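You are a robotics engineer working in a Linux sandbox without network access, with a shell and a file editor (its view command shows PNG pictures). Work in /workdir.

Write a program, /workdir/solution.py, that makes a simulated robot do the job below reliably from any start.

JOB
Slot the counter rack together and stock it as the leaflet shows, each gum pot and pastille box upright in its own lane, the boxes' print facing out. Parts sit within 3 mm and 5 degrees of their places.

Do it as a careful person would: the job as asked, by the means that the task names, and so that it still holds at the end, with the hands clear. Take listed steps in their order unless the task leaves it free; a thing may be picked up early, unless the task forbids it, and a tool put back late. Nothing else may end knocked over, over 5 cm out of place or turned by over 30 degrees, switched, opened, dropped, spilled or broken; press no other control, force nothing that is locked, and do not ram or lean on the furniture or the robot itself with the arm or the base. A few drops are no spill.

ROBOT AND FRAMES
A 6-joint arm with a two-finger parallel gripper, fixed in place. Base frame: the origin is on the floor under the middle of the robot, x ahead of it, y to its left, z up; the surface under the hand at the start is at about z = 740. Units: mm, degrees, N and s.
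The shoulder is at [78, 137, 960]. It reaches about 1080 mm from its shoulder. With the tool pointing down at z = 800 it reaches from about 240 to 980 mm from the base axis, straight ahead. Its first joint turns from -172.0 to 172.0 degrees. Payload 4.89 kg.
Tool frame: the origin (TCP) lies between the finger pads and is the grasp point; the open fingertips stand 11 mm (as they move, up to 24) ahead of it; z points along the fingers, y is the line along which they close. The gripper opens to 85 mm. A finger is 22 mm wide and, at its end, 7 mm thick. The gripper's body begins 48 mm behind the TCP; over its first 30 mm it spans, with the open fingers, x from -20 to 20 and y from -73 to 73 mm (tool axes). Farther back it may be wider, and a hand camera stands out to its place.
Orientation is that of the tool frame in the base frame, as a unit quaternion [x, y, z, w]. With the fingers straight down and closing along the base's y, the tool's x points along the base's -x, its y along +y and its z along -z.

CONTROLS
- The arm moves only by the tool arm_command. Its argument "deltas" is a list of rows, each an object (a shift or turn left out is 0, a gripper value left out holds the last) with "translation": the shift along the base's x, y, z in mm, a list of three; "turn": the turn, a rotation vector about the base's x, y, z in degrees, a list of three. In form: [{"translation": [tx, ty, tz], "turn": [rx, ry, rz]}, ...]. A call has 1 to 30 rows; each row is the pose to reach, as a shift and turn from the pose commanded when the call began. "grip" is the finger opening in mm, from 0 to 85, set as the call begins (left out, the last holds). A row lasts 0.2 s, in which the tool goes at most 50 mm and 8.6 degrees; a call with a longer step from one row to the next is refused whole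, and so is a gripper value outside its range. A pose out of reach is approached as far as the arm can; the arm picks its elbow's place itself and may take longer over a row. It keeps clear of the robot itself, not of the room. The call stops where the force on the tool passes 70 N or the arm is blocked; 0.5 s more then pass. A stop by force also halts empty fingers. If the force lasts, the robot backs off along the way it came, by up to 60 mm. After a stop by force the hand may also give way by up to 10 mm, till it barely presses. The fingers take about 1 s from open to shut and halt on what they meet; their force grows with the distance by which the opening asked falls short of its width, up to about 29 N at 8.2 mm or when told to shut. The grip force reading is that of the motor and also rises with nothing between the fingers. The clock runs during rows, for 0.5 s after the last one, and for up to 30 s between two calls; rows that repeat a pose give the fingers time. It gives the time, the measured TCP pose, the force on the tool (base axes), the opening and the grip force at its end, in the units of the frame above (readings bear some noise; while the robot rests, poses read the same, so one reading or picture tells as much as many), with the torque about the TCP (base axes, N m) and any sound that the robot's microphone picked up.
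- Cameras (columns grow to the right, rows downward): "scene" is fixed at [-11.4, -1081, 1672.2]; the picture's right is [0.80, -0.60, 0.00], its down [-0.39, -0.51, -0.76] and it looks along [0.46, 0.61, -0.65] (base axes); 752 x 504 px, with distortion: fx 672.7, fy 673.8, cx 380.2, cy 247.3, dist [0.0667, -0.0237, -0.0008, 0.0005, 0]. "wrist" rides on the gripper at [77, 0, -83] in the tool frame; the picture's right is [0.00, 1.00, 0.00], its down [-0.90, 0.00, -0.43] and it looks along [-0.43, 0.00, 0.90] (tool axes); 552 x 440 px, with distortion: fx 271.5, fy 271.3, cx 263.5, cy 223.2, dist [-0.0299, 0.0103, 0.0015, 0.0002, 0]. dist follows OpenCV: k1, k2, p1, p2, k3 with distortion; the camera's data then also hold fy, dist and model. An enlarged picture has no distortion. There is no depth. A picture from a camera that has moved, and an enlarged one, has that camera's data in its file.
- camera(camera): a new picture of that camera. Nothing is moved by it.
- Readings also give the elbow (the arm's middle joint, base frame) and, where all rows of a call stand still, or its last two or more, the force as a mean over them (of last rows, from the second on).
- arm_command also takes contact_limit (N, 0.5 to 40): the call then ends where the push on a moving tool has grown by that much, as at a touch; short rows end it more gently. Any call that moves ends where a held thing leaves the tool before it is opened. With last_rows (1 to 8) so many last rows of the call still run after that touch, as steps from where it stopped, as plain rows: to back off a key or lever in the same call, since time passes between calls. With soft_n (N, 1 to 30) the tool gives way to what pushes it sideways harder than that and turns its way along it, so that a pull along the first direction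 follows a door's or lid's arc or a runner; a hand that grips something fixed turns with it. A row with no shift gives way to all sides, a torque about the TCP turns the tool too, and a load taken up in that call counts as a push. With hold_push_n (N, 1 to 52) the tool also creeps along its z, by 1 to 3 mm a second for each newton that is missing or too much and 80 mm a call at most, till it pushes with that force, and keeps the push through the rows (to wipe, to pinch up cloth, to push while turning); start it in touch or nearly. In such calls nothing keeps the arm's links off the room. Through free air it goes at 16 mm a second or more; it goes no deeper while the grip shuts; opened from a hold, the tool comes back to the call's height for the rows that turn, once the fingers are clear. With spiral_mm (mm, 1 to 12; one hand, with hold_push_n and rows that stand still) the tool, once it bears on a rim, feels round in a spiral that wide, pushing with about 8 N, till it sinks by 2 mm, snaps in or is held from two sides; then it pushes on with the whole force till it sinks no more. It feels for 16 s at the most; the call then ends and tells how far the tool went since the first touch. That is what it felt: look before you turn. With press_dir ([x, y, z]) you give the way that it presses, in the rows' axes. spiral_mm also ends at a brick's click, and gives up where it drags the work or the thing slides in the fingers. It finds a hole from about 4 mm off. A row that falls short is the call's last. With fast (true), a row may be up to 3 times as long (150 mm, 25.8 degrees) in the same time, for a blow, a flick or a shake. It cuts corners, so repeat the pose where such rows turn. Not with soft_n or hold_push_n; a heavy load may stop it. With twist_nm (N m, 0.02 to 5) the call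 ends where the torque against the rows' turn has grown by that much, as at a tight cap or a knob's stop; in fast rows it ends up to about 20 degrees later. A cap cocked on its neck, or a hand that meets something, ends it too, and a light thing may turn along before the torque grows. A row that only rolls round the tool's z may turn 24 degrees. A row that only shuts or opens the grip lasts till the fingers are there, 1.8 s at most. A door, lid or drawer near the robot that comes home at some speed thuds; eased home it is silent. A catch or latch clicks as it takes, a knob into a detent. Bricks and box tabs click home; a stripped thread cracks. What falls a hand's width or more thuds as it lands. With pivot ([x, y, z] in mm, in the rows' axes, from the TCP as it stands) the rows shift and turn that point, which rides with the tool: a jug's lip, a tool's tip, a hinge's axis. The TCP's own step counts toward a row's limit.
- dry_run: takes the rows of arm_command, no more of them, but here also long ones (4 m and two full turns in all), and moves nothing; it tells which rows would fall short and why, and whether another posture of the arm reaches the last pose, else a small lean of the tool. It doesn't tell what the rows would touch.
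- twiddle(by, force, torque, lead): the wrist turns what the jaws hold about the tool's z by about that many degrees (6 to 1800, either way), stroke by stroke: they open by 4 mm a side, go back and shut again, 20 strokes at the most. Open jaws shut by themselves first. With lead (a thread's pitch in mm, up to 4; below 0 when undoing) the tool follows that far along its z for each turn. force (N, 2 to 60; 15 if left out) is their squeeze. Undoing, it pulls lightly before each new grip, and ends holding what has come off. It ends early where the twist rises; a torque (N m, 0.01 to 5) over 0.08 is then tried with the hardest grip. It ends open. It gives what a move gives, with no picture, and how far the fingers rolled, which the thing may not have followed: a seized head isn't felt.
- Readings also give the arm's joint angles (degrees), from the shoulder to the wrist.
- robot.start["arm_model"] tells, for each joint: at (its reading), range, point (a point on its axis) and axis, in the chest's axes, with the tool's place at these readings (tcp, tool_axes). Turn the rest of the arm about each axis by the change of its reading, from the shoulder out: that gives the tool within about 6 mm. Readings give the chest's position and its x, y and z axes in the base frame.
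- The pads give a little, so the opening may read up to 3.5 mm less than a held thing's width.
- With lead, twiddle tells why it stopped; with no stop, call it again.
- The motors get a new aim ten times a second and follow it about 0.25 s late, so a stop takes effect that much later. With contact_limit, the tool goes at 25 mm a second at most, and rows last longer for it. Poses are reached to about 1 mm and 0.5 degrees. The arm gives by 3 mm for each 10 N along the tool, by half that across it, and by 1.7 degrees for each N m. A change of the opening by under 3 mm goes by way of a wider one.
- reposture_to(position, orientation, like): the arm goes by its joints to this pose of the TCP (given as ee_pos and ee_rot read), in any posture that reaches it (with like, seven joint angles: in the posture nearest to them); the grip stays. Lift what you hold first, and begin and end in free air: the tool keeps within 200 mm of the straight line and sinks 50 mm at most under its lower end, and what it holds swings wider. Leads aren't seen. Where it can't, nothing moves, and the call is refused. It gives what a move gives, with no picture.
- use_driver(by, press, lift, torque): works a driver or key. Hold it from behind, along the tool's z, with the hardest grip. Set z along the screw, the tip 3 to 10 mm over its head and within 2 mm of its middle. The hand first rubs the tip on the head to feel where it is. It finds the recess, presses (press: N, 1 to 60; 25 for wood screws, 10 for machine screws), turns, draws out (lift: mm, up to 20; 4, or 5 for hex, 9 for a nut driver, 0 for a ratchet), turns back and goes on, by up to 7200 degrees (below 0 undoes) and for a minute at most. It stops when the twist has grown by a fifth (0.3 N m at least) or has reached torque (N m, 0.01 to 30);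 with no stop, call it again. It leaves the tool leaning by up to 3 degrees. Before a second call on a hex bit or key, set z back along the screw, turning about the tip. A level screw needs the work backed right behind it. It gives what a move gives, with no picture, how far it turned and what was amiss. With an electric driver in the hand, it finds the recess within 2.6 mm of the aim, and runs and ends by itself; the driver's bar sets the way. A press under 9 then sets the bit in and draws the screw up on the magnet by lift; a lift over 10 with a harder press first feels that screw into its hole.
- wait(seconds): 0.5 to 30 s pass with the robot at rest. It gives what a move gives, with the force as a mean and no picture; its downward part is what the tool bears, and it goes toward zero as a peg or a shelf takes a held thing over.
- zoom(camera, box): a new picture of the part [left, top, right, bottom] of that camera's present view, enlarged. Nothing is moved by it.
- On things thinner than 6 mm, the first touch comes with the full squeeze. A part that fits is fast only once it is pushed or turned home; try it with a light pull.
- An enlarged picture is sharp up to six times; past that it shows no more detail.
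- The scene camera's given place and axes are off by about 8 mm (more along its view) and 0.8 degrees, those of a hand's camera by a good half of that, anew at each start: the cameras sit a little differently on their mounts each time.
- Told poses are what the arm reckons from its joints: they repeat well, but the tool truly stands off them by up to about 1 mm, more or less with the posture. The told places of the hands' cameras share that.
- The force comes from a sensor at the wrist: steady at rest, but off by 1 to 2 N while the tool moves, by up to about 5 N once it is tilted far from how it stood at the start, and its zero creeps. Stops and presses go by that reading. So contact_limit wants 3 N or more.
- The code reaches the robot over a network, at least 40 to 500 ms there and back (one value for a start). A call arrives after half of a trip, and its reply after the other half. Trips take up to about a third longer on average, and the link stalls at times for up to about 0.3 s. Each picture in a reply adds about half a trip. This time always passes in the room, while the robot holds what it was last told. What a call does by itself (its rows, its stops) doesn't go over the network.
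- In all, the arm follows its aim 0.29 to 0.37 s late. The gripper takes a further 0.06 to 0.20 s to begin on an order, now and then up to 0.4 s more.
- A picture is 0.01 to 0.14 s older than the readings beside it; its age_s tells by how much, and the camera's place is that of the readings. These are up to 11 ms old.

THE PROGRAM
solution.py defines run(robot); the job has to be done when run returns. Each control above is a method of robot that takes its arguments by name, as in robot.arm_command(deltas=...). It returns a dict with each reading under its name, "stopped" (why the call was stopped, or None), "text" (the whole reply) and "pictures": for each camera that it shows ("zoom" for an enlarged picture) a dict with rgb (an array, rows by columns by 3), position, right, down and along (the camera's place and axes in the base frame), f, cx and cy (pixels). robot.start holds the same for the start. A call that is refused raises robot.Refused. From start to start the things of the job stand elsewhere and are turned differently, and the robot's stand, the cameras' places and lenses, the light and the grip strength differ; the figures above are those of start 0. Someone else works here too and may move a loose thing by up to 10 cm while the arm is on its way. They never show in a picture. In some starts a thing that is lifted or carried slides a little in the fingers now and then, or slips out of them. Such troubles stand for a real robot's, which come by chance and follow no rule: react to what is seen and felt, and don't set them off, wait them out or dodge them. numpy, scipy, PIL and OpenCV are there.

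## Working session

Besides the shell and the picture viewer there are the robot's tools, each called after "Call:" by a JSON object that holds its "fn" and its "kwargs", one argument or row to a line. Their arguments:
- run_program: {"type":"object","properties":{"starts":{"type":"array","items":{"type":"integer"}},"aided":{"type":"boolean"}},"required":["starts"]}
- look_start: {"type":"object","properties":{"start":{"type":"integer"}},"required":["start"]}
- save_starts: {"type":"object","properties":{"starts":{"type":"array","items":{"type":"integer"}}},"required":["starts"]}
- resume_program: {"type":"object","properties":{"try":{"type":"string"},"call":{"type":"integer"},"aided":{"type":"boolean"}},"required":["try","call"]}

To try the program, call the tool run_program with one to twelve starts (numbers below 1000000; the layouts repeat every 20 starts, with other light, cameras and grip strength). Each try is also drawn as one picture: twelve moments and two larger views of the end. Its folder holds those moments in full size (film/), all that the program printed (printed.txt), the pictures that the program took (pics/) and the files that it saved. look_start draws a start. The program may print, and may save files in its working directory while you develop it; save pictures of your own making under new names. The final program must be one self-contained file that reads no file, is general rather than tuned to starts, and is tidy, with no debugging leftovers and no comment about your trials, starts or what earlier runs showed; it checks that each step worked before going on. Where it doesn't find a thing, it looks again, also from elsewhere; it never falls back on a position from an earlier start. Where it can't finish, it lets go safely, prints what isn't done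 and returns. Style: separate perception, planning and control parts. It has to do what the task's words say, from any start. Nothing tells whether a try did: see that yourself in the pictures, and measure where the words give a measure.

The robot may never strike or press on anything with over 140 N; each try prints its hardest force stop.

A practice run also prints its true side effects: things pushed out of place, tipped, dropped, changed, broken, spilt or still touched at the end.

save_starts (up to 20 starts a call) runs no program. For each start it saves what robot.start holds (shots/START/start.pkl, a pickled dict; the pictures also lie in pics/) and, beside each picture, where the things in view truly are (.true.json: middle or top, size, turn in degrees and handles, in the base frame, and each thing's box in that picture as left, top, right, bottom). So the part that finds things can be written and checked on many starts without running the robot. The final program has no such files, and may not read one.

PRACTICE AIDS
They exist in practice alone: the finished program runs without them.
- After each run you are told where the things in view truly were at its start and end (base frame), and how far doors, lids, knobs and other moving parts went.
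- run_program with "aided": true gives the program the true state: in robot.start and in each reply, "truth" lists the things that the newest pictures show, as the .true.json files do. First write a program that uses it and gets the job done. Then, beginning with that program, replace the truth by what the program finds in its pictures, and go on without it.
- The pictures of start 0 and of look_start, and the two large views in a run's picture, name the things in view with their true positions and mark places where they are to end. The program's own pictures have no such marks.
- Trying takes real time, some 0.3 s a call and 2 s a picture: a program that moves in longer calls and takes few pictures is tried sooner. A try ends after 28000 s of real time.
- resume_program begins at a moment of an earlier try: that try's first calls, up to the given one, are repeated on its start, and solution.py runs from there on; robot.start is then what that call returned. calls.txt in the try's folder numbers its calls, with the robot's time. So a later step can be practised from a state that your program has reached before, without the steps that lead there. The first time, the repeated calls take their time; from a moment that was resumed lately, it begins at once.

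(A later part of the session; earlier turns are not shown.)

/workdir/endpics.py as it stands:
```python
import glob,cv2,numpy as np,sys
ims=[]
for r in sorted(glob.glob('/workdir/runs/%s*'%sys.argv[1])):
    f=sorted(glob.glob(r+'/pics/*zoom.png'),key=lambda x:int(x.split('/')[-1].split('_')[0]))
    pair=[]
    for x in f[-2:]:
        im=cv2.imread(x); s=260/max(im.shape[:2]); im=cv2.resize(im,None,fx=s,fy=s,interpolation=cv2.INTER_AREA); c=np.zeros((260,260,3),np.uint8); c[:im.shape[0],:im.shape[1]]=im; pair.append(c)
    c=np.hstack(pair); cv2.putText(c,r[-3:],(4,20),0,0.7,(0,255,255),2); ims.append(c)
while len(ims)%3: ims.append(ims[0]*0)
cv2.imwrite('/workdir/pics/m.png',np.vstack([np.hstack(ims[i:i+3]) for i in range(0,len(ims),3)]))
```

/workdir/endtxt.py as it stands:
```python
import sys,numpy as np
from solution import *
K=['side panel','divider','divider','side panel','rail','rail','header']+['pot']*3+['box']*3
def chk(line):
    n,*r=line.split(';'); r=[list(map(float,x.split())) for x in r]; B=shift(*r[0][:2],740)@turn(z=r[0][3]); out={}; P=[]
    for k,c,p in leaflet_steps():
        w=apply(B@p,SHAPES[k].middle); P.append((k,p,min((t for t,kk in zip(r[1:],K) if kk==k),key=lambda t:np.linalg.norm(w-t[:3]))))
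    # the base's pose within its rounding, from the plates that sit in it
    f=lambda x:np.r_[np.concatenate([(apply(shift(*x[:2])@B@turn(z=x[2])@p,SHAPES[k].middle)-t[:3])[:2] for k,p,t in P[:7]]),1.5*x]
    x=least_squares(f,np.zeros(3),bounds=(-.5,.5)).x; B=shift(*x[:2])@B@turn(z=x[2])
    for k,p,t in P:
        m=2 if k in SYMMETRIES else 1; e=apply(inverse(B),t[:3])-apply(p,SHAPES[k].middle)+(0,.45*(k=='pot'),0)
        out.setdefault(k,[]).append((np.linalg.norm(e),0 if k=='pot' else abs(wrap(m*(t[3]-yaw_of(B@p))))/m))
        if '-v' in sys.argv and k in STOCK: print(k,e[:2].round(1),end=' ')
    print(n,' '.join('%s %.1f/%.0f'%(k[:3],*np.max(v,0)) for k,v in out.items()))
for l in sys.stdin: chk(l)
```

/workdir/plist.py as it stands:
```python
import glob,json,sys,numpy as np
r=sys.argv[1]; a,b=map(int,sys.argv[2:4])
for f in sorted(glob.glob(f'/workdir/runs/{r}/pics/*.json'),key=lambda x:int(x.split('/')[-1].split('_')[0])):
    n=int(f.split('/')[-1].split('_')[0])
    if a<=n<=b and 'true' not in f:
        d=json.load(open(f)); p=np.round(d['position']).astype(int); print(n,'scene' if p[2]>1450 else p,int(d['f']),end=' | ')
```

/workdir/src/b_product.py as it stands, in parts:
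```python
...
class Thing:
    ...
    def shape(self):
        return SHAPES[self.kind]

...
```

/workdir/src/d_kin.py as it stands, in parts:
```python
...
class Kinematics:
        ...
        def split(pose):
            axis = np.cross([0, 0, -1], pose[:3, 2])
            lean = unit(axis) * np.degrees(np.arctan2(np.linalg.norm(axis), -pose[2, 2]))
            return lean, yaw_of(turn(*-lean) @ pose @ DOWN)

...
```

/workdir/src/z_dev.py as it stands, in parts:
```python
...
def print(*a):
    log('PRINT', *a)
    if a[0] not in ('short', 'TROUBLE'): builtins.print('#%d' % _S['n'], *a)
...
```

Call:
{"fn": "run_program", "kwargs": {
  "starts": [248,249,250,251,252,253,254,255]
}}

```text
start 248: the program ran to its end; ended at 1198 s after 537 calls; force stops 0; side effects: none; picture: runs/046_start248/film.png
truly, at the start (base frame, mm): rack base middle [650.0, -131.0, 761.0], turned -174.0 degrees; side panel middle [597.0, 122.0, 795.0], turned -6.0 degrees; lane divider middle [589.0, 47.0, 778.0], turned -6.0 degrees; lane divider middle [593.0, 85.0, 778.0], turned -6.0 degrees; side panel middle [585.0, 9.0, 795.0], turned -6.0 degrees; price rail middle [715.0, -282.0, 762.0], turned -6.0 degrees; price rail middle [711.0, -319.0, 762.0], turned -6.0 degrees; header board middle [707.0, -357.0, 813.0], turned -6.0 degrees; gum pot middle [442.0, -542.0, 775.0], turned -115.0 degrees; gum pot middle [640.0, -663.0, 775.0], turned -49.0 degrees; gum pot middle [447.0, -434.0, 775.0], turned 88.0 degrees; pastille box middle [421.0, 179.0, 780.0], turned 157.0 degrees; pastille box middle [776.0, 121.0, 780.0], turned -145.0 degrees; pastille box middle [704.0, 204.0, 780.0], turned -121.0 degrees; grooved stand middle [591.0, 66.0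, 749.0], turned -96.0 degrees
truly, at the end (base frame, mm): rack base middle [650.0, -131.0, 761.0], turned -174.0 degrees; side panel middle [553.0, -141.0, 795.0], turned -84.0 degrees; lane divider middle [683.0, -128.0, 778.0], turned -84.0 degrees; lane divider middle [618.0, -135.0, 778.0], turned -84.0 degrees; side panel middle [747.0, -122.0, 795.0], turned -84.0 degrees; price rail middle [651.0, -133.0, 797.0], turned 6.0 degrees; price rail middle [646.0, -79.0, 772.0], turned 6.0 degrees; header board middle [656.0, -184.0, 848.0], turned 6.0 degrees; gum pot middle [712.0, -97.0, 793.0], turned -110.0 degrees; gum pot middle [648.0, -103.0, 793.0], turned -60.0 degrees; gum pot middle [584.0, -110.0, 793.0], turned 45.0 degrees; pastille box middle [718.0, -151.0, 823.0], turned 5.0 degrees; pastille box middle [654.0, -158.0, 823.0], turned -175.0 degrees; pastille box middle [589.0, -165.0, 823.0], turned -175.0 degrees; grooved stand middle [591.0, 67.0, 749.0], turned -96.0 degrees; leaflet middle [1001.0, -157.0, 873.0], turned -90.0 degrees
The rack is built and stocked.

start 249: the program ran to its end; ended at 807 s after 347 calls; force stops 0; side effects: none; picture: runs/046_start249/film.png
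truly, at the start (base frame, mm): rack base middle [622.0, -328.0, 761.0], turned -168.0 degrees; side panel middle [527.0, -47.0, 795.0], turned -20.0 degrees; lane divider middle [502.0, -119.0, 778.0], turned -20.0 degrees; lane divider middle [514.0, -83.0, 778.0], turned -20.0 degrees; side panel middle [489.0, -154.0, 795.0], turned -20.0 degrees; price rail middle [715.0, -541.0, 762.0], turned -6.0 degrees; price rail middle [711.0, -579.0, 762.0], turned -6.0 degrees; header board middle [707.0, -617.0, 813.0], turned -6.0 degrees; gum pot middle [648.0, -750.0, 775.0], turned -13.0 degrees; gum pot middle [512.0, -602.0, 775.0], turned -5.0 degrees; gum pot middle [813.0, -336.0, 775.0], turned 0.0 degrees; pastille box middle [835.0, -264.0, 780.0], turned 147.0 degrees; pastille box middle [570.0, 77.0, 780.0], turned -127.0 degrees; pastille box middle [765.0, -171.0, 780.0], turned -124.0 degrees; grooved stand middle [508.0, -101.0, 749.0], turned -110.0 degrees
truly, at the end (base frame, mm): rack base middle [622.0, -329.0, 761.0], turned -168.0 degrees; side panel middle [527.0, -350.0, 795.0], turned -78.0 degrees; lane divider middle [654.0, -322.0, 778.0], turned -78.0 degrees; lane divider middle [591.0, -336.0, 778.0], turned -78.0 degrees; side panel middle [718.0, -309.0, 795.0], turned -78.0 degrees; price rail middle [623.0, -331.0, 797.0], turned 12.0 degrees; price rail middle [612.0, -278.0, 772.0], turned 12.0 degrees; header board middle [634.0, -381.0, 848.0], turned 12.0 degrees; gum pot middle [680.0, -288.0, 793.0], turned -2.0 degrees; gum pot middle [616.0, -302.0, 793.0], turned -4.0 degrees; gum pot middle [554.0, -316.0, 793.0], turned -74.0 degrees; pastille box middle [692.0, -341.0, 823.0], turned 12.0 degrees; pastille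 box middle [628.0, -356.0, 823.0], turned -168.0 degrees; pastille box middle [565.0, -370.0, 823.0], turned -168.0 degrees; grooved stand middle [508.0, -101.0, 749.0], turned -110.0 degrees; leaflet middle [1005.0, -278.0, 873.0], turned -92.0 degrees
The rack is built and stocked.

start 250: the program ran to its end; ended at 755 s after 335 calls; force stops 0; side effects: none; picture: runs/046_start250/film.png
truly, at the start (base frame, mm): rack base middle [826.0, -311.0, 761.0], turned -164.0 degrees; side panel middle [648.0, -29.0, 795.0], turned -4.0 degrees; lane divider middle [643.0, -105.0, 778.0], turned -4.0 degrees; lane divider middle [645.0, -67.0, 778.0], turned -4.0 degrees; side panel middle [640.0, -143.0, 795.0], turned -4.0 degrees; price rail middle [718.0, -473.0, 762.0], turned 2.0 degrees; price rail middle [719.0, -511.0, 762.0], turned 2.0 degrees; header board middle [720.0, -549.0, 813.0], turned 2.0 degrees; gum pot middle [911.0, -503.0, 775.0], turned 109.0 degrees; gum pot middle [825.0, -718.0, 775.0], turned -125.0 degrees; gum pot middle [543.0, -537.0, 775.0], turned 69.0 degrees; pastille box middle [906.0, 56.0, 780.0], turned -109.0 degrees; pastille box middle [914.0, -138.0, 780.0], turned -90.0 degrees; pastille box middle [750.0, 6.0, 780.0], turned -91.0 degrees; grooved stand middle [644.0, -86.0, 749.0], turned -94.0 degrees
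truly, at the end (base frame, mm): rack base middle [826.0, -312.0, 761.0], turned -164.0 degrees; side panel middle [733.0, -339.0, 795.0], turned -74.0 degrees; lane divider middle [857.0, -302.0, 778.0], turned -74.0 degrees; lane divider middle [795.0, -321.0, 778.0], turned -74.0 degrees; side panel middle [920.0, -284.0, 795.0], turned -74.0 degrees; price rail middle [826.0, -312.0, 797.0], turned 16.0 degrees; price rail middle [812.0, -261.0, 772.0], turned 16.0 degrees; header board middle [841.0, -362.0, 848.0], turned 16.0 degrees; gum pot middle [881.0, -267.0, 793.0], turned 103.0 degrees; gum pot middle [819.0, -283.0, 793.0], turned -149.0 degrees; gum pot middle [757.0, -303.0, 793.0], turned 36.0 degrees; pastille box middle [896.0, -320.0, 823.0], turned -164.0 degrees; pastille box middle [834.0, -337.0, 823.0], turned -164.0 degrees; pastille box middle [772.0, -355.0, 823.0], turned -164.0 degrees; leaflet middle [1114.0, -200.0, 873.0], turned -90.0 degrees; grooved stand middle [644.0, -86.0, 749.0], turned -94.0 degrees
The rack is built and stocked.

start 251: the program ran to its end; ended at 786 s after 344 calls; force stops 0; side effects: none; picture: runs/046_start251/film.png
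truly, at the start (base frame, mm): rack base middle [688.0, -217.0, 761.0], turned -177.0 degrees; side panel middle [584.0, 35.0, 795.0], turned 24.0 degrees; lane divider middle [615.0, -35.0, 778.0], turned 24.0 degrees; lane divider middle [599.0, 0.0, 778.0], turned 24.0 degrees; side panel middle [631.0, -69.0, 795.0], turned 24.0 degrees; price rail middle [783.0, -410.0, 762.0], turned 31.0 degrees; price rail middle [802.0, -443.0, 762.0], turned 31.0 degrees; header board middle [822.0, -475.0, 813.0], turned 31.0 degrees; gum pot middle [662.0, -697.0, 775.0], turned 49.0 degrees; gum pot middle [786.0, -613.0, 775.0], turned -15.0 degrees; gum pot middle [602.0, -613.0, 775.0], turned -151.0 degrees; pastille box middle [903.0, 22.0, 780.0], turned 96.0 degrees; pastille box middle [748.0, 199.0, 780.0], turned -114.0 degrees; pastille box middle [909.0, -235.0, 780.0], turned -148.0 degrees; grooved stand middle [607.0, -17.0, 749.0], turned -66.0 degrees
truly, at the end (base frame, mm): rack base middle [688.0, -217.0, 761.0], turned -177.0 degrees; side panel middle [590.0, -222.0, 795.0], turned -87.0 degrees; lane divider middle [720.0, -216.0, 778.0], turned -88.0 degrees; lane divider middle [655.0, -219.0, 779.0], turned -87.0 degrees; side panel middle [785.0, -212.0, 795.0], turned -87.0 degrees; price rail middle [688.0, -218.0, 797.0], turned 3.0 degrees; price rail middle [685.0, -164.0, 772.0], turned 3.0 degrees; header board middle [690.0, -270.0, 848.0], turned 3.0 degrees; gum pot middle [751.0, -186.0, 793.0], turned 53.0 degrees; gum pot middle [687.0, -189.0, 793.0], turned -32.0 degrees; gum pot middle [622.0, -192.0, 793.0], turned 160.0 degrees; pastille box middle [755.0, -241.0, 823.0], turned 3.0 degrees; pastille box middle [690.0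, -244.0, 823.0], turned -177.0 degrees; pastille box middle [624.0, -247.0, 823.0], turned -177.0 degrees; grooved stand middle [607.0, -17.0, 749.0], turned -66.0 degrees; leaflet middle [1057.0, -292.0, 873.0], turned -89.0 degrees
The rack is built and stocked.

start 252: the program ran to its end; ended at 757 s after 338 calls; force stops 0; side effects: none; picture: runs/046_start252/film.png
truly, at the start (base frame, mm): rack base middle [549.0, -240.0, 761.0], turned -95.0 degrees; side panel middle [534.0, 83.0, 795.0], turned -14.0 degrees; lane divider middle [515.0, 9.0, 778.0], turned -14.0 degrees; lane divider middle [524.0, 46.0, 778.0], turned -14.0 degrees; side panel middle [506.0, -28.0, 795.0], turned -14.0 degrees; price rail middle [719.0, -404.0, 762.0], turned 0.0 degrees; price rail middle [719.0, -442.0, 762.0], turned 0.0 degrees; header board middle [719.0, -480.0, 813.0], turned 0.0 degrees; gum pot middle [638.0, -544.0, 775.0], turned 113.0 degrees; gum pot middle [601.0, -634.0, 775.0], turned 140.0 degrees; gum pot middle [465.0, -495.0, 775.0], turned 160.0 degrees; pastille box middle [708.0, -280.0, 780.0], turned -168.0 degrees; pastille box middle [646.0, 112.0, 780.0], turned 126.0 degrees; pastille box middle [683.0, -37.0, 780.0], turned 54.0 degrees; grooved stand middle [520.0, 28.0, 749.0], turned -104.0 degrees
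truly, at the end (base frame, mm): rack base middle [550.0, -240.0, 761.0], turned -95.0 degrees; side panel middle [542.0, -338.0, 795.0], turned -5.0 degrees; lane divider middle [553.0, -208.0, 778.0], turned -5.0 degrees; lane divider middle [548.0, -273.0, 778.0], turned -5.0 degrees; side panel middle [559.0, -143.0, 795.0], turned -5.0 degrees; price rail middle [552.0, -241.0, 797.0], turned -95.0 degrees; price rail middle [498.0, -237.0, 772.0], turned -95.0 degrees; header board middle [603.0, -245.0, 848.0], turned -95.0 degrees; gum pot middle [528.0, -174.0, 793.0], turned -176.0 degrees; gum pot middle [523.0, -239.0, 793.0], turned 170.0 degrees; gum pot middle [518.0, -304.0, 793.0], turned -166.0 degrees; pastille box middle [583.0, -179.0, 823.0], turned -95.0 degrees; pastille box middle [578.0, -244.0, 823.0], turned 85.0 degrees; pastille box middle [572.0, -308.0, 823.0], turned 85.0 degrees; grooved stand middle [520.0, 28.0, 749.0], turned -104.0 degrees; grooved stand middle [719.0, -443.0, 749.0], turned -90.0 degrees
The rack is built and stocked.

start 253: the program ran to its end; ended at 1013 s after 408 calls; force stops 0; side effects: none; picture: runs/046_start253/film.png
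truly, at the start (base frame, mm): rack base middle [597.0, -282.0, 761.0], turned -1.0 degrees; side panel middle [451.0, -32.0, 795.0], turned 11.0 degrees; lane divider middle [466.0, -106.0, 778.0], turned 11.0 degrees; lane divider middle [458.0, -69.0, 778.0], turned 11.0 degrees; side panel middle [473.0, -144.0, 795.0], turned 11.0 degrees; price rail middle [668.0, -534.0, 762.0], turned -27.0 degrees; price rail middle [651.0, -568.0, 762.0], turned -27.0 degrees; header board middle [633.0, -602.0, 813.0], turned -27.0 degrees; gum pot middle [526.0, -766.0, 775.0], turned 163.0 degrees; gum pot middle [398.0, -585.0, 775.0], turned -118.0 degrees; gum pot middle [770.0, -349.0, 775.0], turned -173.0 degrees; pastille box middle [791.0, -261.0, 780.0], turned -40.0 degrees; pastille box middle [762.0, -27.0, 780.0], turned -144.0 degrees; pastille box middle [760.0, -171.0, 780.0], turned 164.0 degrees; grooved stand middle [462.0, -88.0, 749.0], turned -79.0 degrees
truly, at the end (base frame, mm): rack base middle [597.0, -280.0, 761.0], turned -1.0 degrees; side panel middle [695.0, -282.0, 795.0], turned 89.0 degrees; lane divider middle [565.0, -279.0, 778.0], turned 89.0 degrees; lane divider middle [629.0, -280.0, 778.0], turned 89.0 degrees; side panel middle [499.0, -278.0, 795.0], turned 89.0 degrees; price rail middle [597.0, -279.0, 797.0], turned -1.0 degrees; price rail middle [596.0, -333.0, 772.0], turned -1.0 degrees; header board middle [598.0, -227.0, 848.0], turned -1.0 degrees; gum pot middle [532.0, -305.0, 793.0], turned -17.0 degrees; gum pot middle [596.0, -307.0, 793.0], turned 25.0 degrees; gum pot middle [662.0, -307.0, 793.0], turned -65.0 degrees; pastille box middle [533.0, -250.0, 823.0], turned 179.0 degrees; pastille box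 middle [598.0, -252.0, 823.0], turned 179.0 degrees; pastille box middle [663.0, -253.0, 823.0], turned 179.0 degrees; grooved stand middle [651.0, -568.0, 749.0], turned -117.0 degrees; grooved stand middle [462.0, -87.0, 749.0], turned -79.0 degrees
The rack is built and stocked.

start 254: the program ran to its end; ended at 950 s after 398 calls; force stops 0; side effects: none; picture: runs/046_start254/film.png
truly, at the start (base frame, mm): rack base middle [555.0, -260.0, 761.0], turned -12.0 degrees; side panel middle [417.0, 5.0, 795.0], turned 23.0 degrees; lane divider middle [446.0, -65.0, 778.0], turned 23.0 degrees; lane divider middle [432.0, -30.0, 778.0], turned 23.0 degrees; side panel middle [461.0, -100.0, 795.0], turned 23.0 degrees; price rail middle [628.0, -406.0, 762.0], turned 4.0 degrees; price rail middle [631.0, -444.0, 762.0], turned 4.0 degrees; header board middle [633.0, -482.0, 813.0], turned 4.0 degrees; gum pot middle [441.0, -569.0, 775.0], turned 40.0 degrees; gum pot middle [453.0, -440.0, 775.0], turned -69.0 degrees; gum pot middle [538.0, -558.0, 775.0], turned 132.0 degrees; pastille box middle [573.0, 179.0, 780.0], turned 97.0 degrees; pastille box middle [673.0, -49.0, 780.0], turned -12.0 degrees; pastille box middle [572.0, -109.0, 780.0], turned -27.0 degrees; grooved stand middle [439.0, -47.0, 749.0], turned -67.0 degrees; leaflet middle [914.0, -112.0, 873.0], turned -77.0 degrees
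truly, at the end (base frame, mm): rack base middle [555.0, -257.0, 761.0], turned -13.0 degrees; side panel middle [650.0, -279.0, 795.0], turned 77.0 degrees; lane divider middle [524.0, -250.0, 778.0], turned 77.0 degrees; lane divider middle [587.0, -265.0, 778.0], turned 77.0 degrees; side panel middle [460.0, -235.0, 795.0], turned 77.0 degrees; price rail middle [555.0, -256.0, 797.0], turned -13.0 degrees; price rail middle [543.0, -309.0, 772.0], turned -13.0 degrees; header board middle [567.0, -206.0, 848.0], turned -13.0 degrees; gum pot middle [488.0, -269.0, 793.0], turned -153.0 degrees; gum pot middle [549.0, -285.0, 793.0], turned 47.0 degrees; gum pot middle [612.0, -299.0, 793.0], turned -112.0 degrees; pastille box middle [498.0, -215.0, 823.0], turned -13.0 degrees; pastille box middle [562.0, -231.0, 823.0], turned -13.0 degrees; pastille box middle [626.0, -245.0, 823.0], turned -13.0 degrees; grooved stand middle [631.0, -444.0, 749.0], turned -86.0 degrees; grooved stand middle [439.0, -47.0, 749.0], turned -67.0 degrees
The rack is built and stocked.

start 255: the program ran to its end; ended at 1476 s after 583 calls; force stops 0; side effects: none; picture: runs/046_start255/film.png
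truly, at the start (base frame, mm): rack base middle [700.0, -147.0, 761.0], turned -2.0 degrees; side panel middle [553.0, 177.0, 795.0], turned -14.0 degrees; lane divider middle [535.0, 103.0, 778.0], turned -14.0 degrees; lane divider middle [544.0, 140.0, 778.0], turned -14.0 degrees; side panel middle [526.0, 66.0, 795.0], turned -14.0 degrees; price rail middle [588.0, -319.0, 762.0], turned 13.0 degrees; price rail middle [596.0, -356.0, 762.0], turned 13.0 degrees; header board middle [605.0, -393.0, 813.0], turned 13.0 degrees; gum pot middle [401.0, -509.0, 775.0], turned 58.0 degrees; gum pot middle [758.0, -447.0, 775.0], turned -156.0 degrees; gum pot middle [477.0, -574.0, 775.0], turned 33.0 degrees; pastille box middle [507.0, -12.0, 780.0], turned -36.0 degrees; pastille box middle [669.0, -4.0, 780.0], turned -114.0 degrees; pastille box middle [779.0, -14.0, 780.0], turned 35.0 degrees; grooved stand middle [540.0, 121.0, 749.0], turned -104.0 degrees
truly, at the end (base frame, mm): rack base middle [700.0, -146.0, 761.0], turned -1.0 degrees; side panel middle [798.0, -148.0, 795.0], turned 89.0 degrees; lane divider middle [668.0, -145.0, 778.0], turned 89.0 degrees; lane divider middle [733.0, -146.0, 778.0], turned 89.0 degrees; side panel middle [603.0, -144.0, 795.0], turned 89.0 degrees; price rail middle [701.0, -145.0, 797.0], turned -1.0 degrees; price rail middle [700.0, -199.0, 772.0], turned 179.0 degrees; header board middle [702.0, -93.0, 848.0], turned -1.0 degrees; gum pot middle [635.0, -173.0, 793.0], turned -123.0 degrees; gum pot middle [700.0, -174.0, 793.0], turned -48.0 degrees; gum pot middle [765.0, -175.0, 793.0], turned 162.0 degrees; pastille box middle [636.0, -117.0, 823.0], turned 179.0 degrees; pastille box middle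 [702.0, -119.0, 823.0], turned 179.0 degrees; pastille box middle [767.0, -120.0, 823.0], turned -1.0 degrees; grooved stand middle [596.0, -356.0, 749.0], turned -77.0 degrees; leaflet middle [961.0, -171.0, 873.0], turned -87.0 degrees
The rack is built and stocked.
```

```bash
cd /workdir; python3 endtxt.py <<E
248;650 -131 761 -174;553 -141 795 -84;683 -128 778 -84;618 -135 778 -84;747 -122 795 -84;651 -133 797 6;646 -79 772 6;656 -184 848 6;712 -97 793;648 -103 793;584 -110 793;718 -151 823 5;654 -158 823 -175;589 -165 823 -175
249;622 -329 761 -168;527 -350 795 -78;654 -322 778 -78;591 -336 778 -78;718 -309 795 -78;623 -331 797 12;612 -278 772 12;634 -381 848 12;680 -288 793;616 -302 793;554 -316 793;692 -341 823 12;628 -356 823 -168;565 -370 823 -168
250;826 -312 761 -164;733 -339 795 -74;857 -302 778 -74;795 -321 778 -74;920 -284 795 -74;826 -312 797 16;812 -261 772 16;841 -362 848 16;881 -267 793;819 -283 793;757 -303 793;896 -320 823 -164;834 -337 823 -164;772 -355 823 -164
251;688 -217 761 -177;590 -222 795 -87;720 -216 778 -88;655 -219 779 -87;785 -212 795 -87;688 -218 797 3;685 -164 772 3;690 -270 848 3;751 -186 793;687 -189 793;622 -192 793;755 -241 823 3;690 -244 823 -177;624 -247 823 -177
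252;550 -240 761 -95;542 -338 795 -5;553 -208 778 -5;548 -273 778 -5;559 -143 795 -5;552 -241 797 -95;498 -237 772 -95;603 -245 848 -95;528 -174 793;523 -239 793;518 -304 793;583 -179 823 -95;578 -244 823 85;572 -308 823 85
253;597 -280 761 -1;695 -282 795 89;565 -279 778 89;629 -280 778 89;499 -278 795 89;597 -279 797 -1;596 -333 772 -1;598 -227 848 -1;532 -305 793;596 -307 793;662 -307 793;533 -250 823 179;598 -252 823 179;663 -253 823 179
254;555 -257 761 -13;650 -279 795 77;524 -250 778 77;587 -265 778 77;460 -235 795 77;555 -256 797 -13;543 -309 772 -13;567 -206 848 -13;488 -269 793;549 -285 793;612 -299 793;498 -215 823 -13;562 -231 823 -13;626 -245 823 -13
255;700 -146 761 -1;798 -148 795 89;668 -145 778 89;733 -146 778 89;603 -144 795 89;701 -145 797 -1;700 -199 772 179;702 -93 848 -1;635 -173 793;700 -174 793;765 -175 793;636 -117 823 179;702 -119 823 179;767 -120 823 -1
E
python3 endpics.py 046; cat > scz.py <<'E'
import glob,json,sys,numpy as np
for r in sorted(glob.glob('/workdir/runs/04[56]_*')):
    out=[]
    for f in sorted(glob.glob(f'{r}/pics/*.json'),key=lambda x:int(x.split('/')[-1].split('_')[0])):
        n=int(f.split('/')[-1].split('_')[0])
        if 'true' in f or n<25: continue
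        d=json.load(open(f))
        if d['position'][2]>1450 and d['f']<800: out.append(n)
    print(r.split('/')[-1],sum(1 for _ in open(r+'/calls.txt')),out)
E
python3 scz.py
```

```text
248 div 0.6/0 sid 0.5/0 rai 0.9/0 hea 0.3/0 box 1.1/1 pot 1.1/0
249 div 0.7/0 sid 0.3/0 rai 0.8/0 hea 0.4/0 box 1.4/0 pot 0.9/0
250 div 0.7/0 sid 0.4/0 rai 1.1/0 hea 0.4/0 box 1.1/0 pot 2.0/0
251 div 0.8/1 sid 0.3/0 rai 0.6/0 hea 0.3/0 box 1.0/0 pot 0.9/0
252 div 0.6/0 sid 0.5/0 rai 1.1/0 hea 0.2/0 box 1.3/0 pot 1.3/0
253 div 0.9/0 sid 0.6/0 rai 0.6/0 hea 0.0/0 box 1.5/0 pot 2.0/0
254 div 0.8/0 sid 0.3/0 rai 0.5/0 hea 0.4/0 box 1.5/0 pot 2.6/0
255 div 0.8/0 sid 0.2/0 rai 0.7/0 hea 0.5/0 box 1.0/0 pot 0.6/0
045_start236 332 []
045_start237 372 []
045_start238 338 []
045_start239 340 []
045_start240 331 []
045_start241 382 []
045_start242 332 []
045_start243 352 []
045_start244 384 [295, 357, 377]
045_start245 485 []
045_start246 360 []
045_start247 336 []
046_start248 537 [159, 178, 205, 302, 336, 538]
046_start249 347 [317]
046_start250 335 []
046_start251 344 [359]
046_start252 338 []
046_start253 408 []
046_start254 398 []
046_start255 583 [73, 105, 162, 195, 223, 360, 378, 409, 445]
```

View /workdir/pics/m.png

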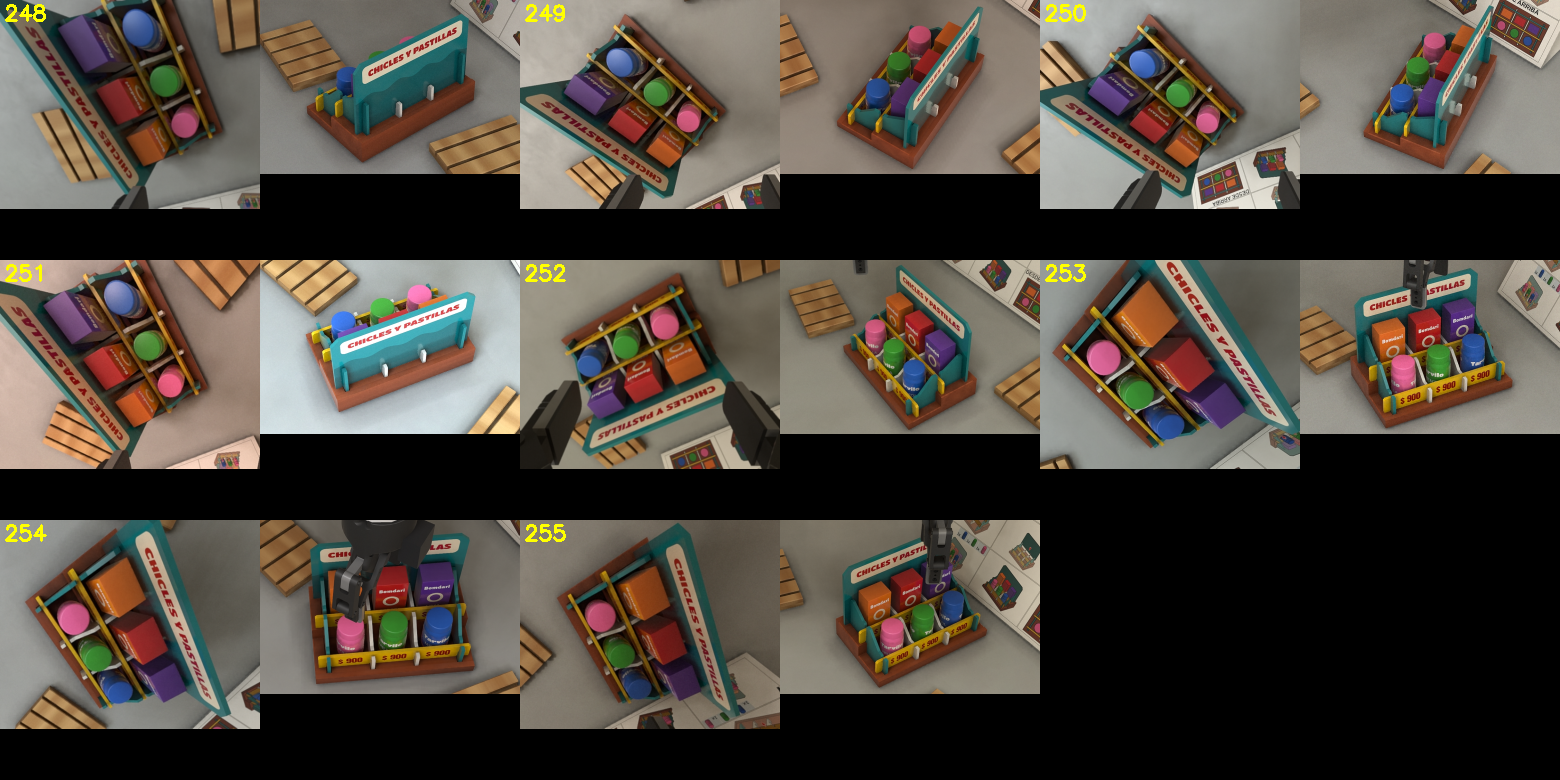

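```bash
cd /workdir && cat > evm.py <<'E'
import glob,sys,cv2,numpy as np
cols=int(sys.argv[1]); W=int(sys.argv[2]); tiles=[]
for a in sys.argv[3:]:
    r,ns=a.split(':')
    for n in ns.split(','):
        f=[x for x in glob.glob(f'/workdir/runs/{r}/pics/*.png') if int(x.split('/')[-1].split('_')[0])==int(n)]
        if not f: continue
        im=cv2.imread(f[0]); H=int(W*.8); s=min(W/im.shape[1],H/im.shape[0]); im=cv2.resize(im,None,fx=s,fy=s,interpolation=cv2.INTER_AREA)
        t=np.zeros((H,W,3),np.uint8); t[:min(H,im.shape[0]),:min(W,im.shape[1])]=im[:H,:W]
        cv2.putText(t,f'{r[-3:]}:{n}',(3,16),0,.55,(0,255,255),2); tiles.append(t)
while len(tiles)%cols: tiles.append(np.zeros_like(tiles[0]))
cv2.imwrite('/workdir/pics/m.png',np.vstack([np.hstack(tiles[i:i+cols]) for i in range(0,len(tiles),cols)]))
E
python3 plist.py 046_start248 135 345; echo; echo;python3 plist.py 046_start248 520 560; echo; echo; python3 plist.py 046_start255 55 235; echo; echo; python3 plist.py 046_start255 345 455; echo; echo; python3 plist.py 045_start244 280 385; echo; echo; python3 plist.py 046_start249 305 330; echo; echo; python3 plist.py 046_start251 345 370
```

```text
143 [ 650  -40 1094] 461 | 144 scene 2612 | 147 [ 634 -274 1015] 265 | 148 [ 634 -273 1015] 323 | 158 [ 620 -151 1162] 265 | 159 scene 678 | 161 [ 745 -100 1096] 554 | 164 [ 597 -153 1096] 593 | 166 [ 623 -307 1095] 668 | 167 scene 2612 | 170 [ 595 -304 1016] 265 | 177 [ 761 -180 1163] 265 | 178 scene 678 | 180 [ 819  -94 1096] 546 | 182 [ 674 -152 1096] 587 | 184 [ 707 -306 1095] 646 | 185 scene 2613 | 188 [ 721 -218 1015] 265 | 196 [ 543 -448 1015] 265 | 204 [ 567 -454 1162] 265 | 205 scene 678 | 207 [ 672 -402 1095] 708 | 210 [ 516 -389 1095] 629 | 212 [ 477 -540 1096] 573 | 213 scene 2617 | 216 [ 533   71 1112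] 265 | 218 [ 510 -419  937] 265 | 228 [ 588   37 1136] 265 | 230 [ 589   36 1021] 267 | 231 scene 2618 | 236 [586  37 993] 267 | 237 scene 2618 | 250 [ 587   37 1021] 267 | 251 scene 2618 | 257 [586  39 992] 267 | 258 scene 2618 | 293 [ 587   39 1021] 267 | 294 scene 2618 | 301 [ 530   20 1163] 265 | 302 scene 678 | 304 [ 619  135 1096] 522 | 306 [ 498   36 1095] 529 | 308 [ 575 -100 1095] 552 | 309 scene 2615 | 311 [ 534   71 1113] 265 | 314 [ 624   18 1138] 265 | 323 [536  53 973] 265 | 325 [536  53 838] 326 | 335 [ 533   56 1163] 265 | 336 scene 678 | 338 [ 578  171 1095] 524 | 340 [ 463   63 1097] 527 | 342 [ 549  -68 1096] 544 | 343 scene 2615 | 345 [ 513   56 1016] 265 | 

521 [ 650  -40 1093] 401 | 522 scene 2612 | 524 [ 597 -598 1050] 265 | 526 [ 597 -598  943] 920 | 537 [ 579 -556 1157] 265 | 538 scene 678 | 540 [ 728 -561 1057] 919 | 542 [ 585 -552 1057] 919 | 544 [ 520 -679 1058] 919 | 545 scene 2626 | 548 [ 588 -587 1035] 265 | 550 [ 589 -587  928] 905 | 558 [ 607  -20 1078] 265 | 560 [607 -19 978] 326 | 

56 [ 590 -184 1092] 436 | 57 scene 1824 | 59 [ 475  157 1016] 265 | 60 [ 475  157 1016] 565 | 72 [ 501  114 1163] 265 | 73 scene 477 | 75 [ 526  272 1058] 702 | 78 [ 437  143 1058] 681 | 80 [ 549   33 1058] 681 | 81 scene 1833 | 84 [ 672  148 1031] 265 | 86 [ 482  119 1112] 265 | 89 [ 670  148 1033] 265 | 90 [ 670  148 1033] 705 | 102 [ 396  137 1087] 265 | 104 [ 500  151 1163] 265 | 105 scene 477 | 107 [ 524  276 1129] 794 | 110 [ 436  147 1129] 774 | 112 [ 548   38 1129] 768 | 113 scene 1833 | 116 [ 396  137 1087] 265 | 118 [396 136 973] 321 | 137 [398 136 984] 321 | 144 [ 521  174 1016] 265 | 153 [ 373 -112 1015] 265 | 161 [ 361  -96 1163] 265 | 162 scene 477 | 164 [ 454  -15 1058] 727 | 166 [ 305  -63 1058] 780 | 168 [ 326 -219 1058] 872 | 170 scene 1822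 | 173 [ 482  120 1113] 265 | 175 [ 457 -142 1046] 265 | 184 [ 500   14 1015] 265 | 186 [501  15 900] 313 | 187 scene 1833 | 194 [ 476  138 1164] 265 | 195 scene 477 | 197 [ 501  261 1057] 634 | 199 [ 411  132 1057] 617 | 201 [ 521   21 1058] 617 | 202 scene 1834 | 205 [ 404  173 1008] 265 | 213 [ 449 -210 1156] 265 | 222 [ 362  -97 1163] 265 | 223 scene 477 | 225 [ 462  -11 1058] 723 | 228 [ 314  -62 1058] 775 | 230 [ 338 -217 1058] 865 | 231 scene 1822 | 233 [ 381  -63 1016] 265 | 

349 [ 514 -336 1016] 265 | 350 [ 513 -336 1016] 316 | 359 [ 546 -279 1162] 265 | 360 scene 477 | 362 [ 652 -229 1096] 622 | 364 [ 496 -246 1096] 709 | 366 [ 485 -402 1096] 632 | 367 scene 1825 | 370 [ 702 -224 1015] 265 | 377 [ 323 -336 1163] 265 | 378 scene 477 | 380 [ 491 -306 1096] 657 | 382 [ 337 -278 1096] 594 | 384 [ 281 -425 1096] 554 | 385 scene 1662 | 388 [ 483  119 1113] 265 | 390 [ 404 -374 1045] 265 | 398 [ 496  -66 1011] 265 | 400 [498 -66 896] 268 | 401 scene 1834 | 408 [ 472   69 1163] 265 | 409 scene 477 | 411 [ 549  208 1096] 529 | 413 [ 444   93 1096] 525 | 415 [ 541  -32 1096] 534 | 416 scene 1831 | 418 [ 483  119 1113] 265 | 420 [ 572   93 1138] 265 | 430 [485 114 972] 265 | 432 [486 114 838] 321 | 444 [ 479  102 1163] 265 | 445 scene 477 | 447 [ 513  223 1096] 532 | 449 [ 413  102 1096] 525 | 451 [ 514  -18 1096] 532 | 452 scene 1831 | 455 [ 464  120 1016] 265 | 

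280 [ 438 -248 1093] 414 | 281 scene 2235 | 283 [ 709 -110 1051] 265 | 285 [ 708 -110  949] 921 | 294 [ 662 -150 1164] 265 | 295 scene 678 | 298 [ 791  -54 1058] 879 | 300 [ 648 -118 1058] 919 | 302 [ 687 -270 1058] 919 | 303 scene 2610 | 305 [ 709 -107 1051] 265 | 307 [ 709 -107  950] 921 | 316 [ 506 -120 1103] 265 | 318 [ 507 -121 1015] 305 | 326 [ 439 -248 1092] 414 | 327 scene 2235 | 329 [ 632 -511 1051] 265 | 331 [ 632 -510  942] 921 | 339 [ 568 -339 1093] 265 | 342 [ 568 -338  993] 305 | 349 [ 438 -248 1093] 416 | 350 scene 2235 | 352 [ 806 -460 1012] 265 | 354 [ 809 -461  910] 801 | 356 [ 737 -378 1146] 265 | 357 scene 678 | 360 [ 898 -366 1049] 915 | 362 [ 775 -411 1030] 920 | 364 [ 743 -550 1050] 915 | 365 scene 2626 | 367 [ 854 -517  962] 265 | 369 [ 854 -518  849] 603 | 376 [ 749 -398 1138] 265 | 377 scene 678 | 380 [ 897 -380 1048] 915 | 382 [ 759 -408 1026] 920 | 384 [ 722 -545 1048] 915 | 385 scene 2628 | 

309 [ 620 -216 1092] 362 | 310 scene 1783 | 312 [ 746 -298 1050] 265 | 314 [ 746 -298  943] 920 | 316 [ 748 -290 1161] 265 | 317 scene 537 | 319 [ 872 -298 1057] 919 | 321 [ 735 -340 1058] 919 | 324 [ 733 -496 1058] 919 | 325 scene 2061 | 327 [ 747 -393 1050] 265 | 329 [ 747 -393  943] 921 | 

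351 [ 692 -119 1093] 373 | 352 scene 1948 | 354 [ 614 -618 1036] 265 | 356 [ 614 -617  928] 879 | 358 [ 579 -546 1152] 265 | 359 scene 508 | 361 [ 691 -606 1057] 919 | 364 [ 549 -588 1057] 919 | 366 [ 509 -687 1057] 862 | 367 scene 1983 | 369 [ 568 -620 1049] 265 | 
```

```bash
cd /workdir && python3 evm.py 7 225 046_start248:148,164,182,210,306,340,526,542 046_start255:60,78,110,166,199,228,350,364,382,413,449 045_start244:285,300,354,362,369,382 046_start249:314,321 046_start251:356,364
```

```text
(no output)
```

View /workdir/pics/m.png

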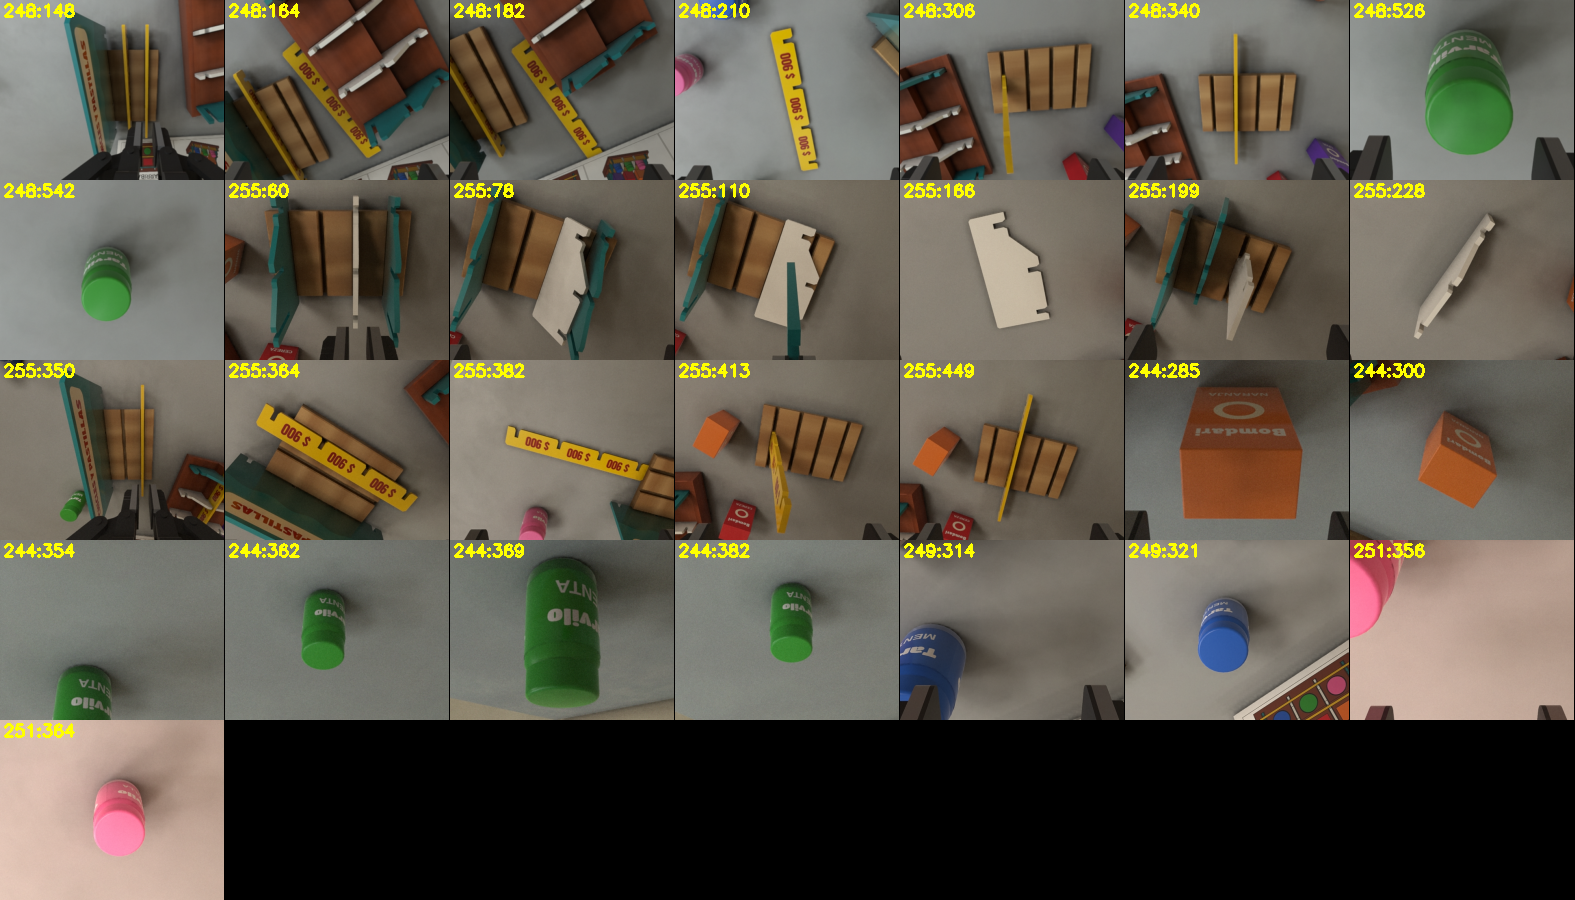

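```bash
cd /workdir; python3 plist.py 045_start245 25 600; echo; echo; python3 plist.py 046_start253 25 600
```

```text
27 [ 556   54 1016] 265 | 28 [ 556   54 1016] 550 | 39 [ 663 -117 1051] 265 | 42 [ 667 -111  962] 308 | 60 [ 638 -105 1093] 548 | 61 [  55 -814 1447] 2544 | 63 [ 557   94 1015] 265 | 64 [ 557   93 1015] 546 | 75 [ 604  -90 1051] 265 | 77 [608 -85 962] 308 | 90 [ 638 -106 1092] 546 | 91 [  55 -814 1447] 2544 | 94 [ 561   16 1017] 265 | 95 [ 561   16 1017] 550 | 105 [ 722 -147 1049] 265 | 107 [ 725 -141  961] 308 | 125 [ 725 -141  972] 308 | 137 [ 636 -106 1093] 541 | 138 [  55 -814 1447] 2543 | 140 [ 559  130 1016] 265 | 141 [ 560  130 1016] 547 | 150 [ 545  -67 1049] 265 | 153 [548 -61 960] 308 | 168 [ 638 -107 1092] 543 | 169 [  55 -814 1447] 2543 | 171 [ 678 -326 1016] 265 | 172 [ 678 -326 1016] 310 | 181 [ 536 -137 1022] 265 | 183 [ 537 -137  969] 308 | 193 [ 638 -107 1092] 538 | 194 [  55 -814 1447] 2543 | 196 [ 526 -344  966] 265 | 197 [ 526 -344  966] 441 | 212 [ 679 -327 1015] 265 | 213 [ 679 -327 1015] 311 | 222 [ 699 -286 1165] 265 | 223 [  55 -814 1447] 660 | 226 [ 793 -295 1096] 600 | 228 [ 636 -314 1096] 676 | 230 [ 629 -471 1096] 639 | 231 [  55 -814 1447] 2296 | 234 [ 570   80 1113] 265 | 236 [ 669 -402 1044] 265 | 237 [ 669 -402 1044] 347 | 245 [ 552   17 1064] 265 | 248 [552  16 985] 308 | 254 [ 570   79 1113] 265 | 257 [ 625 -376  924] 265 | 265 [ 649   69 1138] 265 | 267 [ 649   68 1024] 270 | 268 [  55 -814 1447] 1810 | 275 [ 593   62 1162] 265 | 276 [  55 -814 1447] 660 | 278 [ 659  147 1095] 515 | 280 [ 539   45 1096] 522 | 282 [ 618  -90 1096] 544 | 283 [  55 -814 1447] 2543 | 286 [ 641  177 1095] 388 | 288 [ 528   70 1096] 391 | 290 [ 614  -61 1096] 401 | 291 [  55 -814 1447] 2549 | 293 [ 570   79 1112] 265 | 295 [ 685   18 1151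] 265 | 305 [ 435   90 1114] 265 | 308 [435  90 838] 308 | 315 [ 569   95 1163] 265 | 316 [  55 -814 1447] 660 | 318 [ 600  214 1096] 520 | 320 [ 494   98 1096] 515 | 322 [ 590  -25 1095] 522 | 323 [  55 -814 1447] 2546 | 326 [ 551   91 1015] 265 | 334 [ 559  -88 1022] 265 | 336 [558 -88 943] 308 | 346 [ 637 -107 1092] 538 | 347 [  55 -814 1447] 2543 | 349 [ 550   16 1044] 265 | 350 [ 550   16 1044] 344 | 358 [ 514 -184 1080] 265 | 360 [ 514 -185 1068] 308 | 370 [ 638 -108 1093] 456 | 371 [  55 -814 1447] 2343 | 373 [ 783   37 1050] 265 | 375 [783  37 949] 921 | 384 [ 570  -94 1102] 265 | 386 [ 569  -95 1013] 308 | 393 [ 638 -108 1093] 456 | 394 [  55 -814 1447] 2343 | 396 [ 528  -60 1093] 401 | 397 [  55 -814 1447] 2343 | 399 [ 750  122 1051] 265 | 401 [750 122 950] 921 | 411 [ 716  194 1163] 265 | 412 [  55 -814 1447] 660 | 414 [ 750  318 1058] 872 | 416 [ 656  191 1058] 853 | 418 [ 764   78 1058] 853 | 419 [  55 -814 1447] 2549 | 421 [ 747  123 1051] 265 | 423 [748 122 949] 921 | 433 [ 628 -120 1101] 265 | 435 [ 628 -121 1014] 308 | 442 [ 638 -108 1092] 457 | 443 [  55 -814 1447] 2343 | 445 [ 835  -14 1050] 265 | 447 [835 -14 950] 921 | 456 [ 686 -148 1103] 265 | 458 [ 687 -148 1013] 308 | 465 [ 638 -108 1092] 459 | 466 [  55 -814 1447] 2343 | 468 [ 773 -456 1030] 265 | 470 [ 777 -458  928] 872 | 479 [ 624  -51 1078] 265 | 481 [624 -51 979] 308 | 488 [ 638 -108 1092] 457 | 489 [  55 -814 1447] 2343 | 492 [ 439 -382 1051] 265 | 494 [ 438 -382  942] 921 | 502 [ 624  -67 1094] 265 | 504 [624 -67 993] 308 | 511 [ 638 -107 1092] 457 | 512 [  55 -814 1447] 2343 | 515 [ 782 -521 1006] 265 | 517 [ 783 -522  901] 769 | 525 [ 686  -61 1053] 265 | 527 [687 -61 952] 308 | 534 [ 638 -107 1093] 457 | 535 [  55 -814 1447] 2343 | 538 [ 638 -107 1093] 457 | 539 [  55 -814 1447] 2343 |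 541 [ 529  -60 1093] 401 | 542 [  55 -814 1447] 2343 | 

25 [ 396 -118 1015] 265 | 26 [ 396 -118 1015] 536 | 37 [ 562 -351 1052] 265 | 40 [ 562 -357  963] 304 | 62 [ 563 -357  967] 304 | 79 [ 498 -308 1092] 463 | 80 scene 2598 | 82 [ 390  -81 1016] 265 | 83 [ 390  -81 1016] 536 | 93 [ 627 -352 1051] 265 | 95 [ 627 -358  963] 304 | 116 [ 626 -358  968] 304 | 128 [ 496 -307 1092] 465 | 129 scene 2598 | 132 [ 558 -126 1016] 265 | 133 [ 558 -126 1016] 577 | 142 [ 501 -191 1049] 265 | 144 [ 501 -197  961] 304 | 156 [ 497 -306 1093] 461 | 157 scene 2598 | 159 [ 384  -45 1016] 265 | 160 [ 384  -45 1016] 532 | 169 [ 692 -349 1050] 265 | 171 [ 691 -355  962] 304 | 189 [ 691 -355  962] 304 | 201 [ 496 -307 1093] 463 | 202 scene 2598 | 204 [ 599 -499 1016] 265 | 205 [ 599 -498 1016] 310 | 214 [ 519 -276 1023] 265 | 216 [ 519 -277  970] 304 | 226 [ 497 -306 1093] 463 | 227 scene 2598 | 229 [ 448 -465  967] 265 | 230 [ 448 -465  967] 433 | 244 [ 600 -498 1016] 265 | 245 [ 599 -499 1016] 308 | 254 [ 519 -330 1024] 265 | 256 [ 518 -330  946] 304 | 266 [ 497 -306 1093] 463 | 267 scene 2598 | 269 [ 564 -567 1045] 265 | 270 [ 564 -567 1045] 339 | 278 [ 520 -225 1080] 265 | 281 [ 520 -225 1068] 304 | 290 [ 496 -306 1093] 427 | 291 scene 2429 | 294 [ 779  -98 1051] 265 | 296 [778 -99 950] 921 | 304 [ 664 -179 1104] 265 | 306 [ 664 -179 1015] 304 | 314 [ 497 -306 1093] 426 | 315 scene 2412 | 317 [ 716   34 1052] 265 | 319 [717  34 950] 921 | 327 [ 599 -178 1104] 265 | 330 [ 599 -178 1016] 304 | 337 [ 497 -306 1093] 427 | 338 scene 2429 | 340 [ 742 -317 1052] 265 | 342 [ 741 -318  950] 921 | 351 [ 533 -176 1104] 265 | 353 [ 534 -176 1016] 304 | 361 [ 497 -306 1093] 427 | 362 scene 2429 | 364 [ 710 -300 1052] 265 | 366 [ 710 -300  943] 921 | 374 [ 633 -380 1096] 265 | 376 [ 634 -380  995] 304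 | 384 [ 497 -306 1093] 427 | 385 scene 2412 | 387 [ 371 -512 1052] 265 | 389 [ 371 -512  943] 921 | 398 [ 568 -378 1094] 265 | 400 [ 568 -380  995] 304 | 407 [ 498 -307 1093] 428 | 408 scene 2412 | 410 [ 614 -312 1093] 396 | 411 scene 2412 | 414 [ 569 -381 1052] 265 | 416 [ 570 -381  962] 921 | 424 [ 569 -378 1096] 265 | 426 [ 569 -378  996] 304 | 434 [ 498 -306 1093] 426 | 435 scene 2412 | 437 [ 496 -689 1046] 265 | 439 [ 501 -693  943] 921 | 448 [ 556 -379 1095] 265 | 450 [ 556 -379  995] 304 | 458 [ 497 -307 1093] 428 | 459 scene 2412 | 461 [ 497 -307 1093] 428 | 462 scene 2412 | 
```

```bash
cd /workdir && sed -i 's/\[2\]>1450/[2]>1280/' scz.py plist.py && python3 scz.py
```

```text
045_start236 332 []
045_start237 372 []
045_start238 338 []
045_start239 340 []
045_start240 331 []
045_start241 382 []
045_start242 332 []
045_start243 352 []
045_start244 384 [295, 357, 377]
045_start245 485 [223, 276, 316, 412]
045_start246 360 []
045_start247 336 []
046_start248 537 [159, 178, 205, 302, 336, 538]
046_start249 347 [317]
046_start250 335 []
046_start251 344 [359]
046_start252 338 []
046_start253 408 []
046_start254 398 []
046_start255 583 [73, 105, 162, 195, 223, 360, 378, 409, 445]
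```

```bash
cd /workdir && python3 evm.py 6 260 045_start245:213,228,231,268,280,320,401,416 046_start253:400,407,408,410,416,434,435,461
```

```text
(no output)
```

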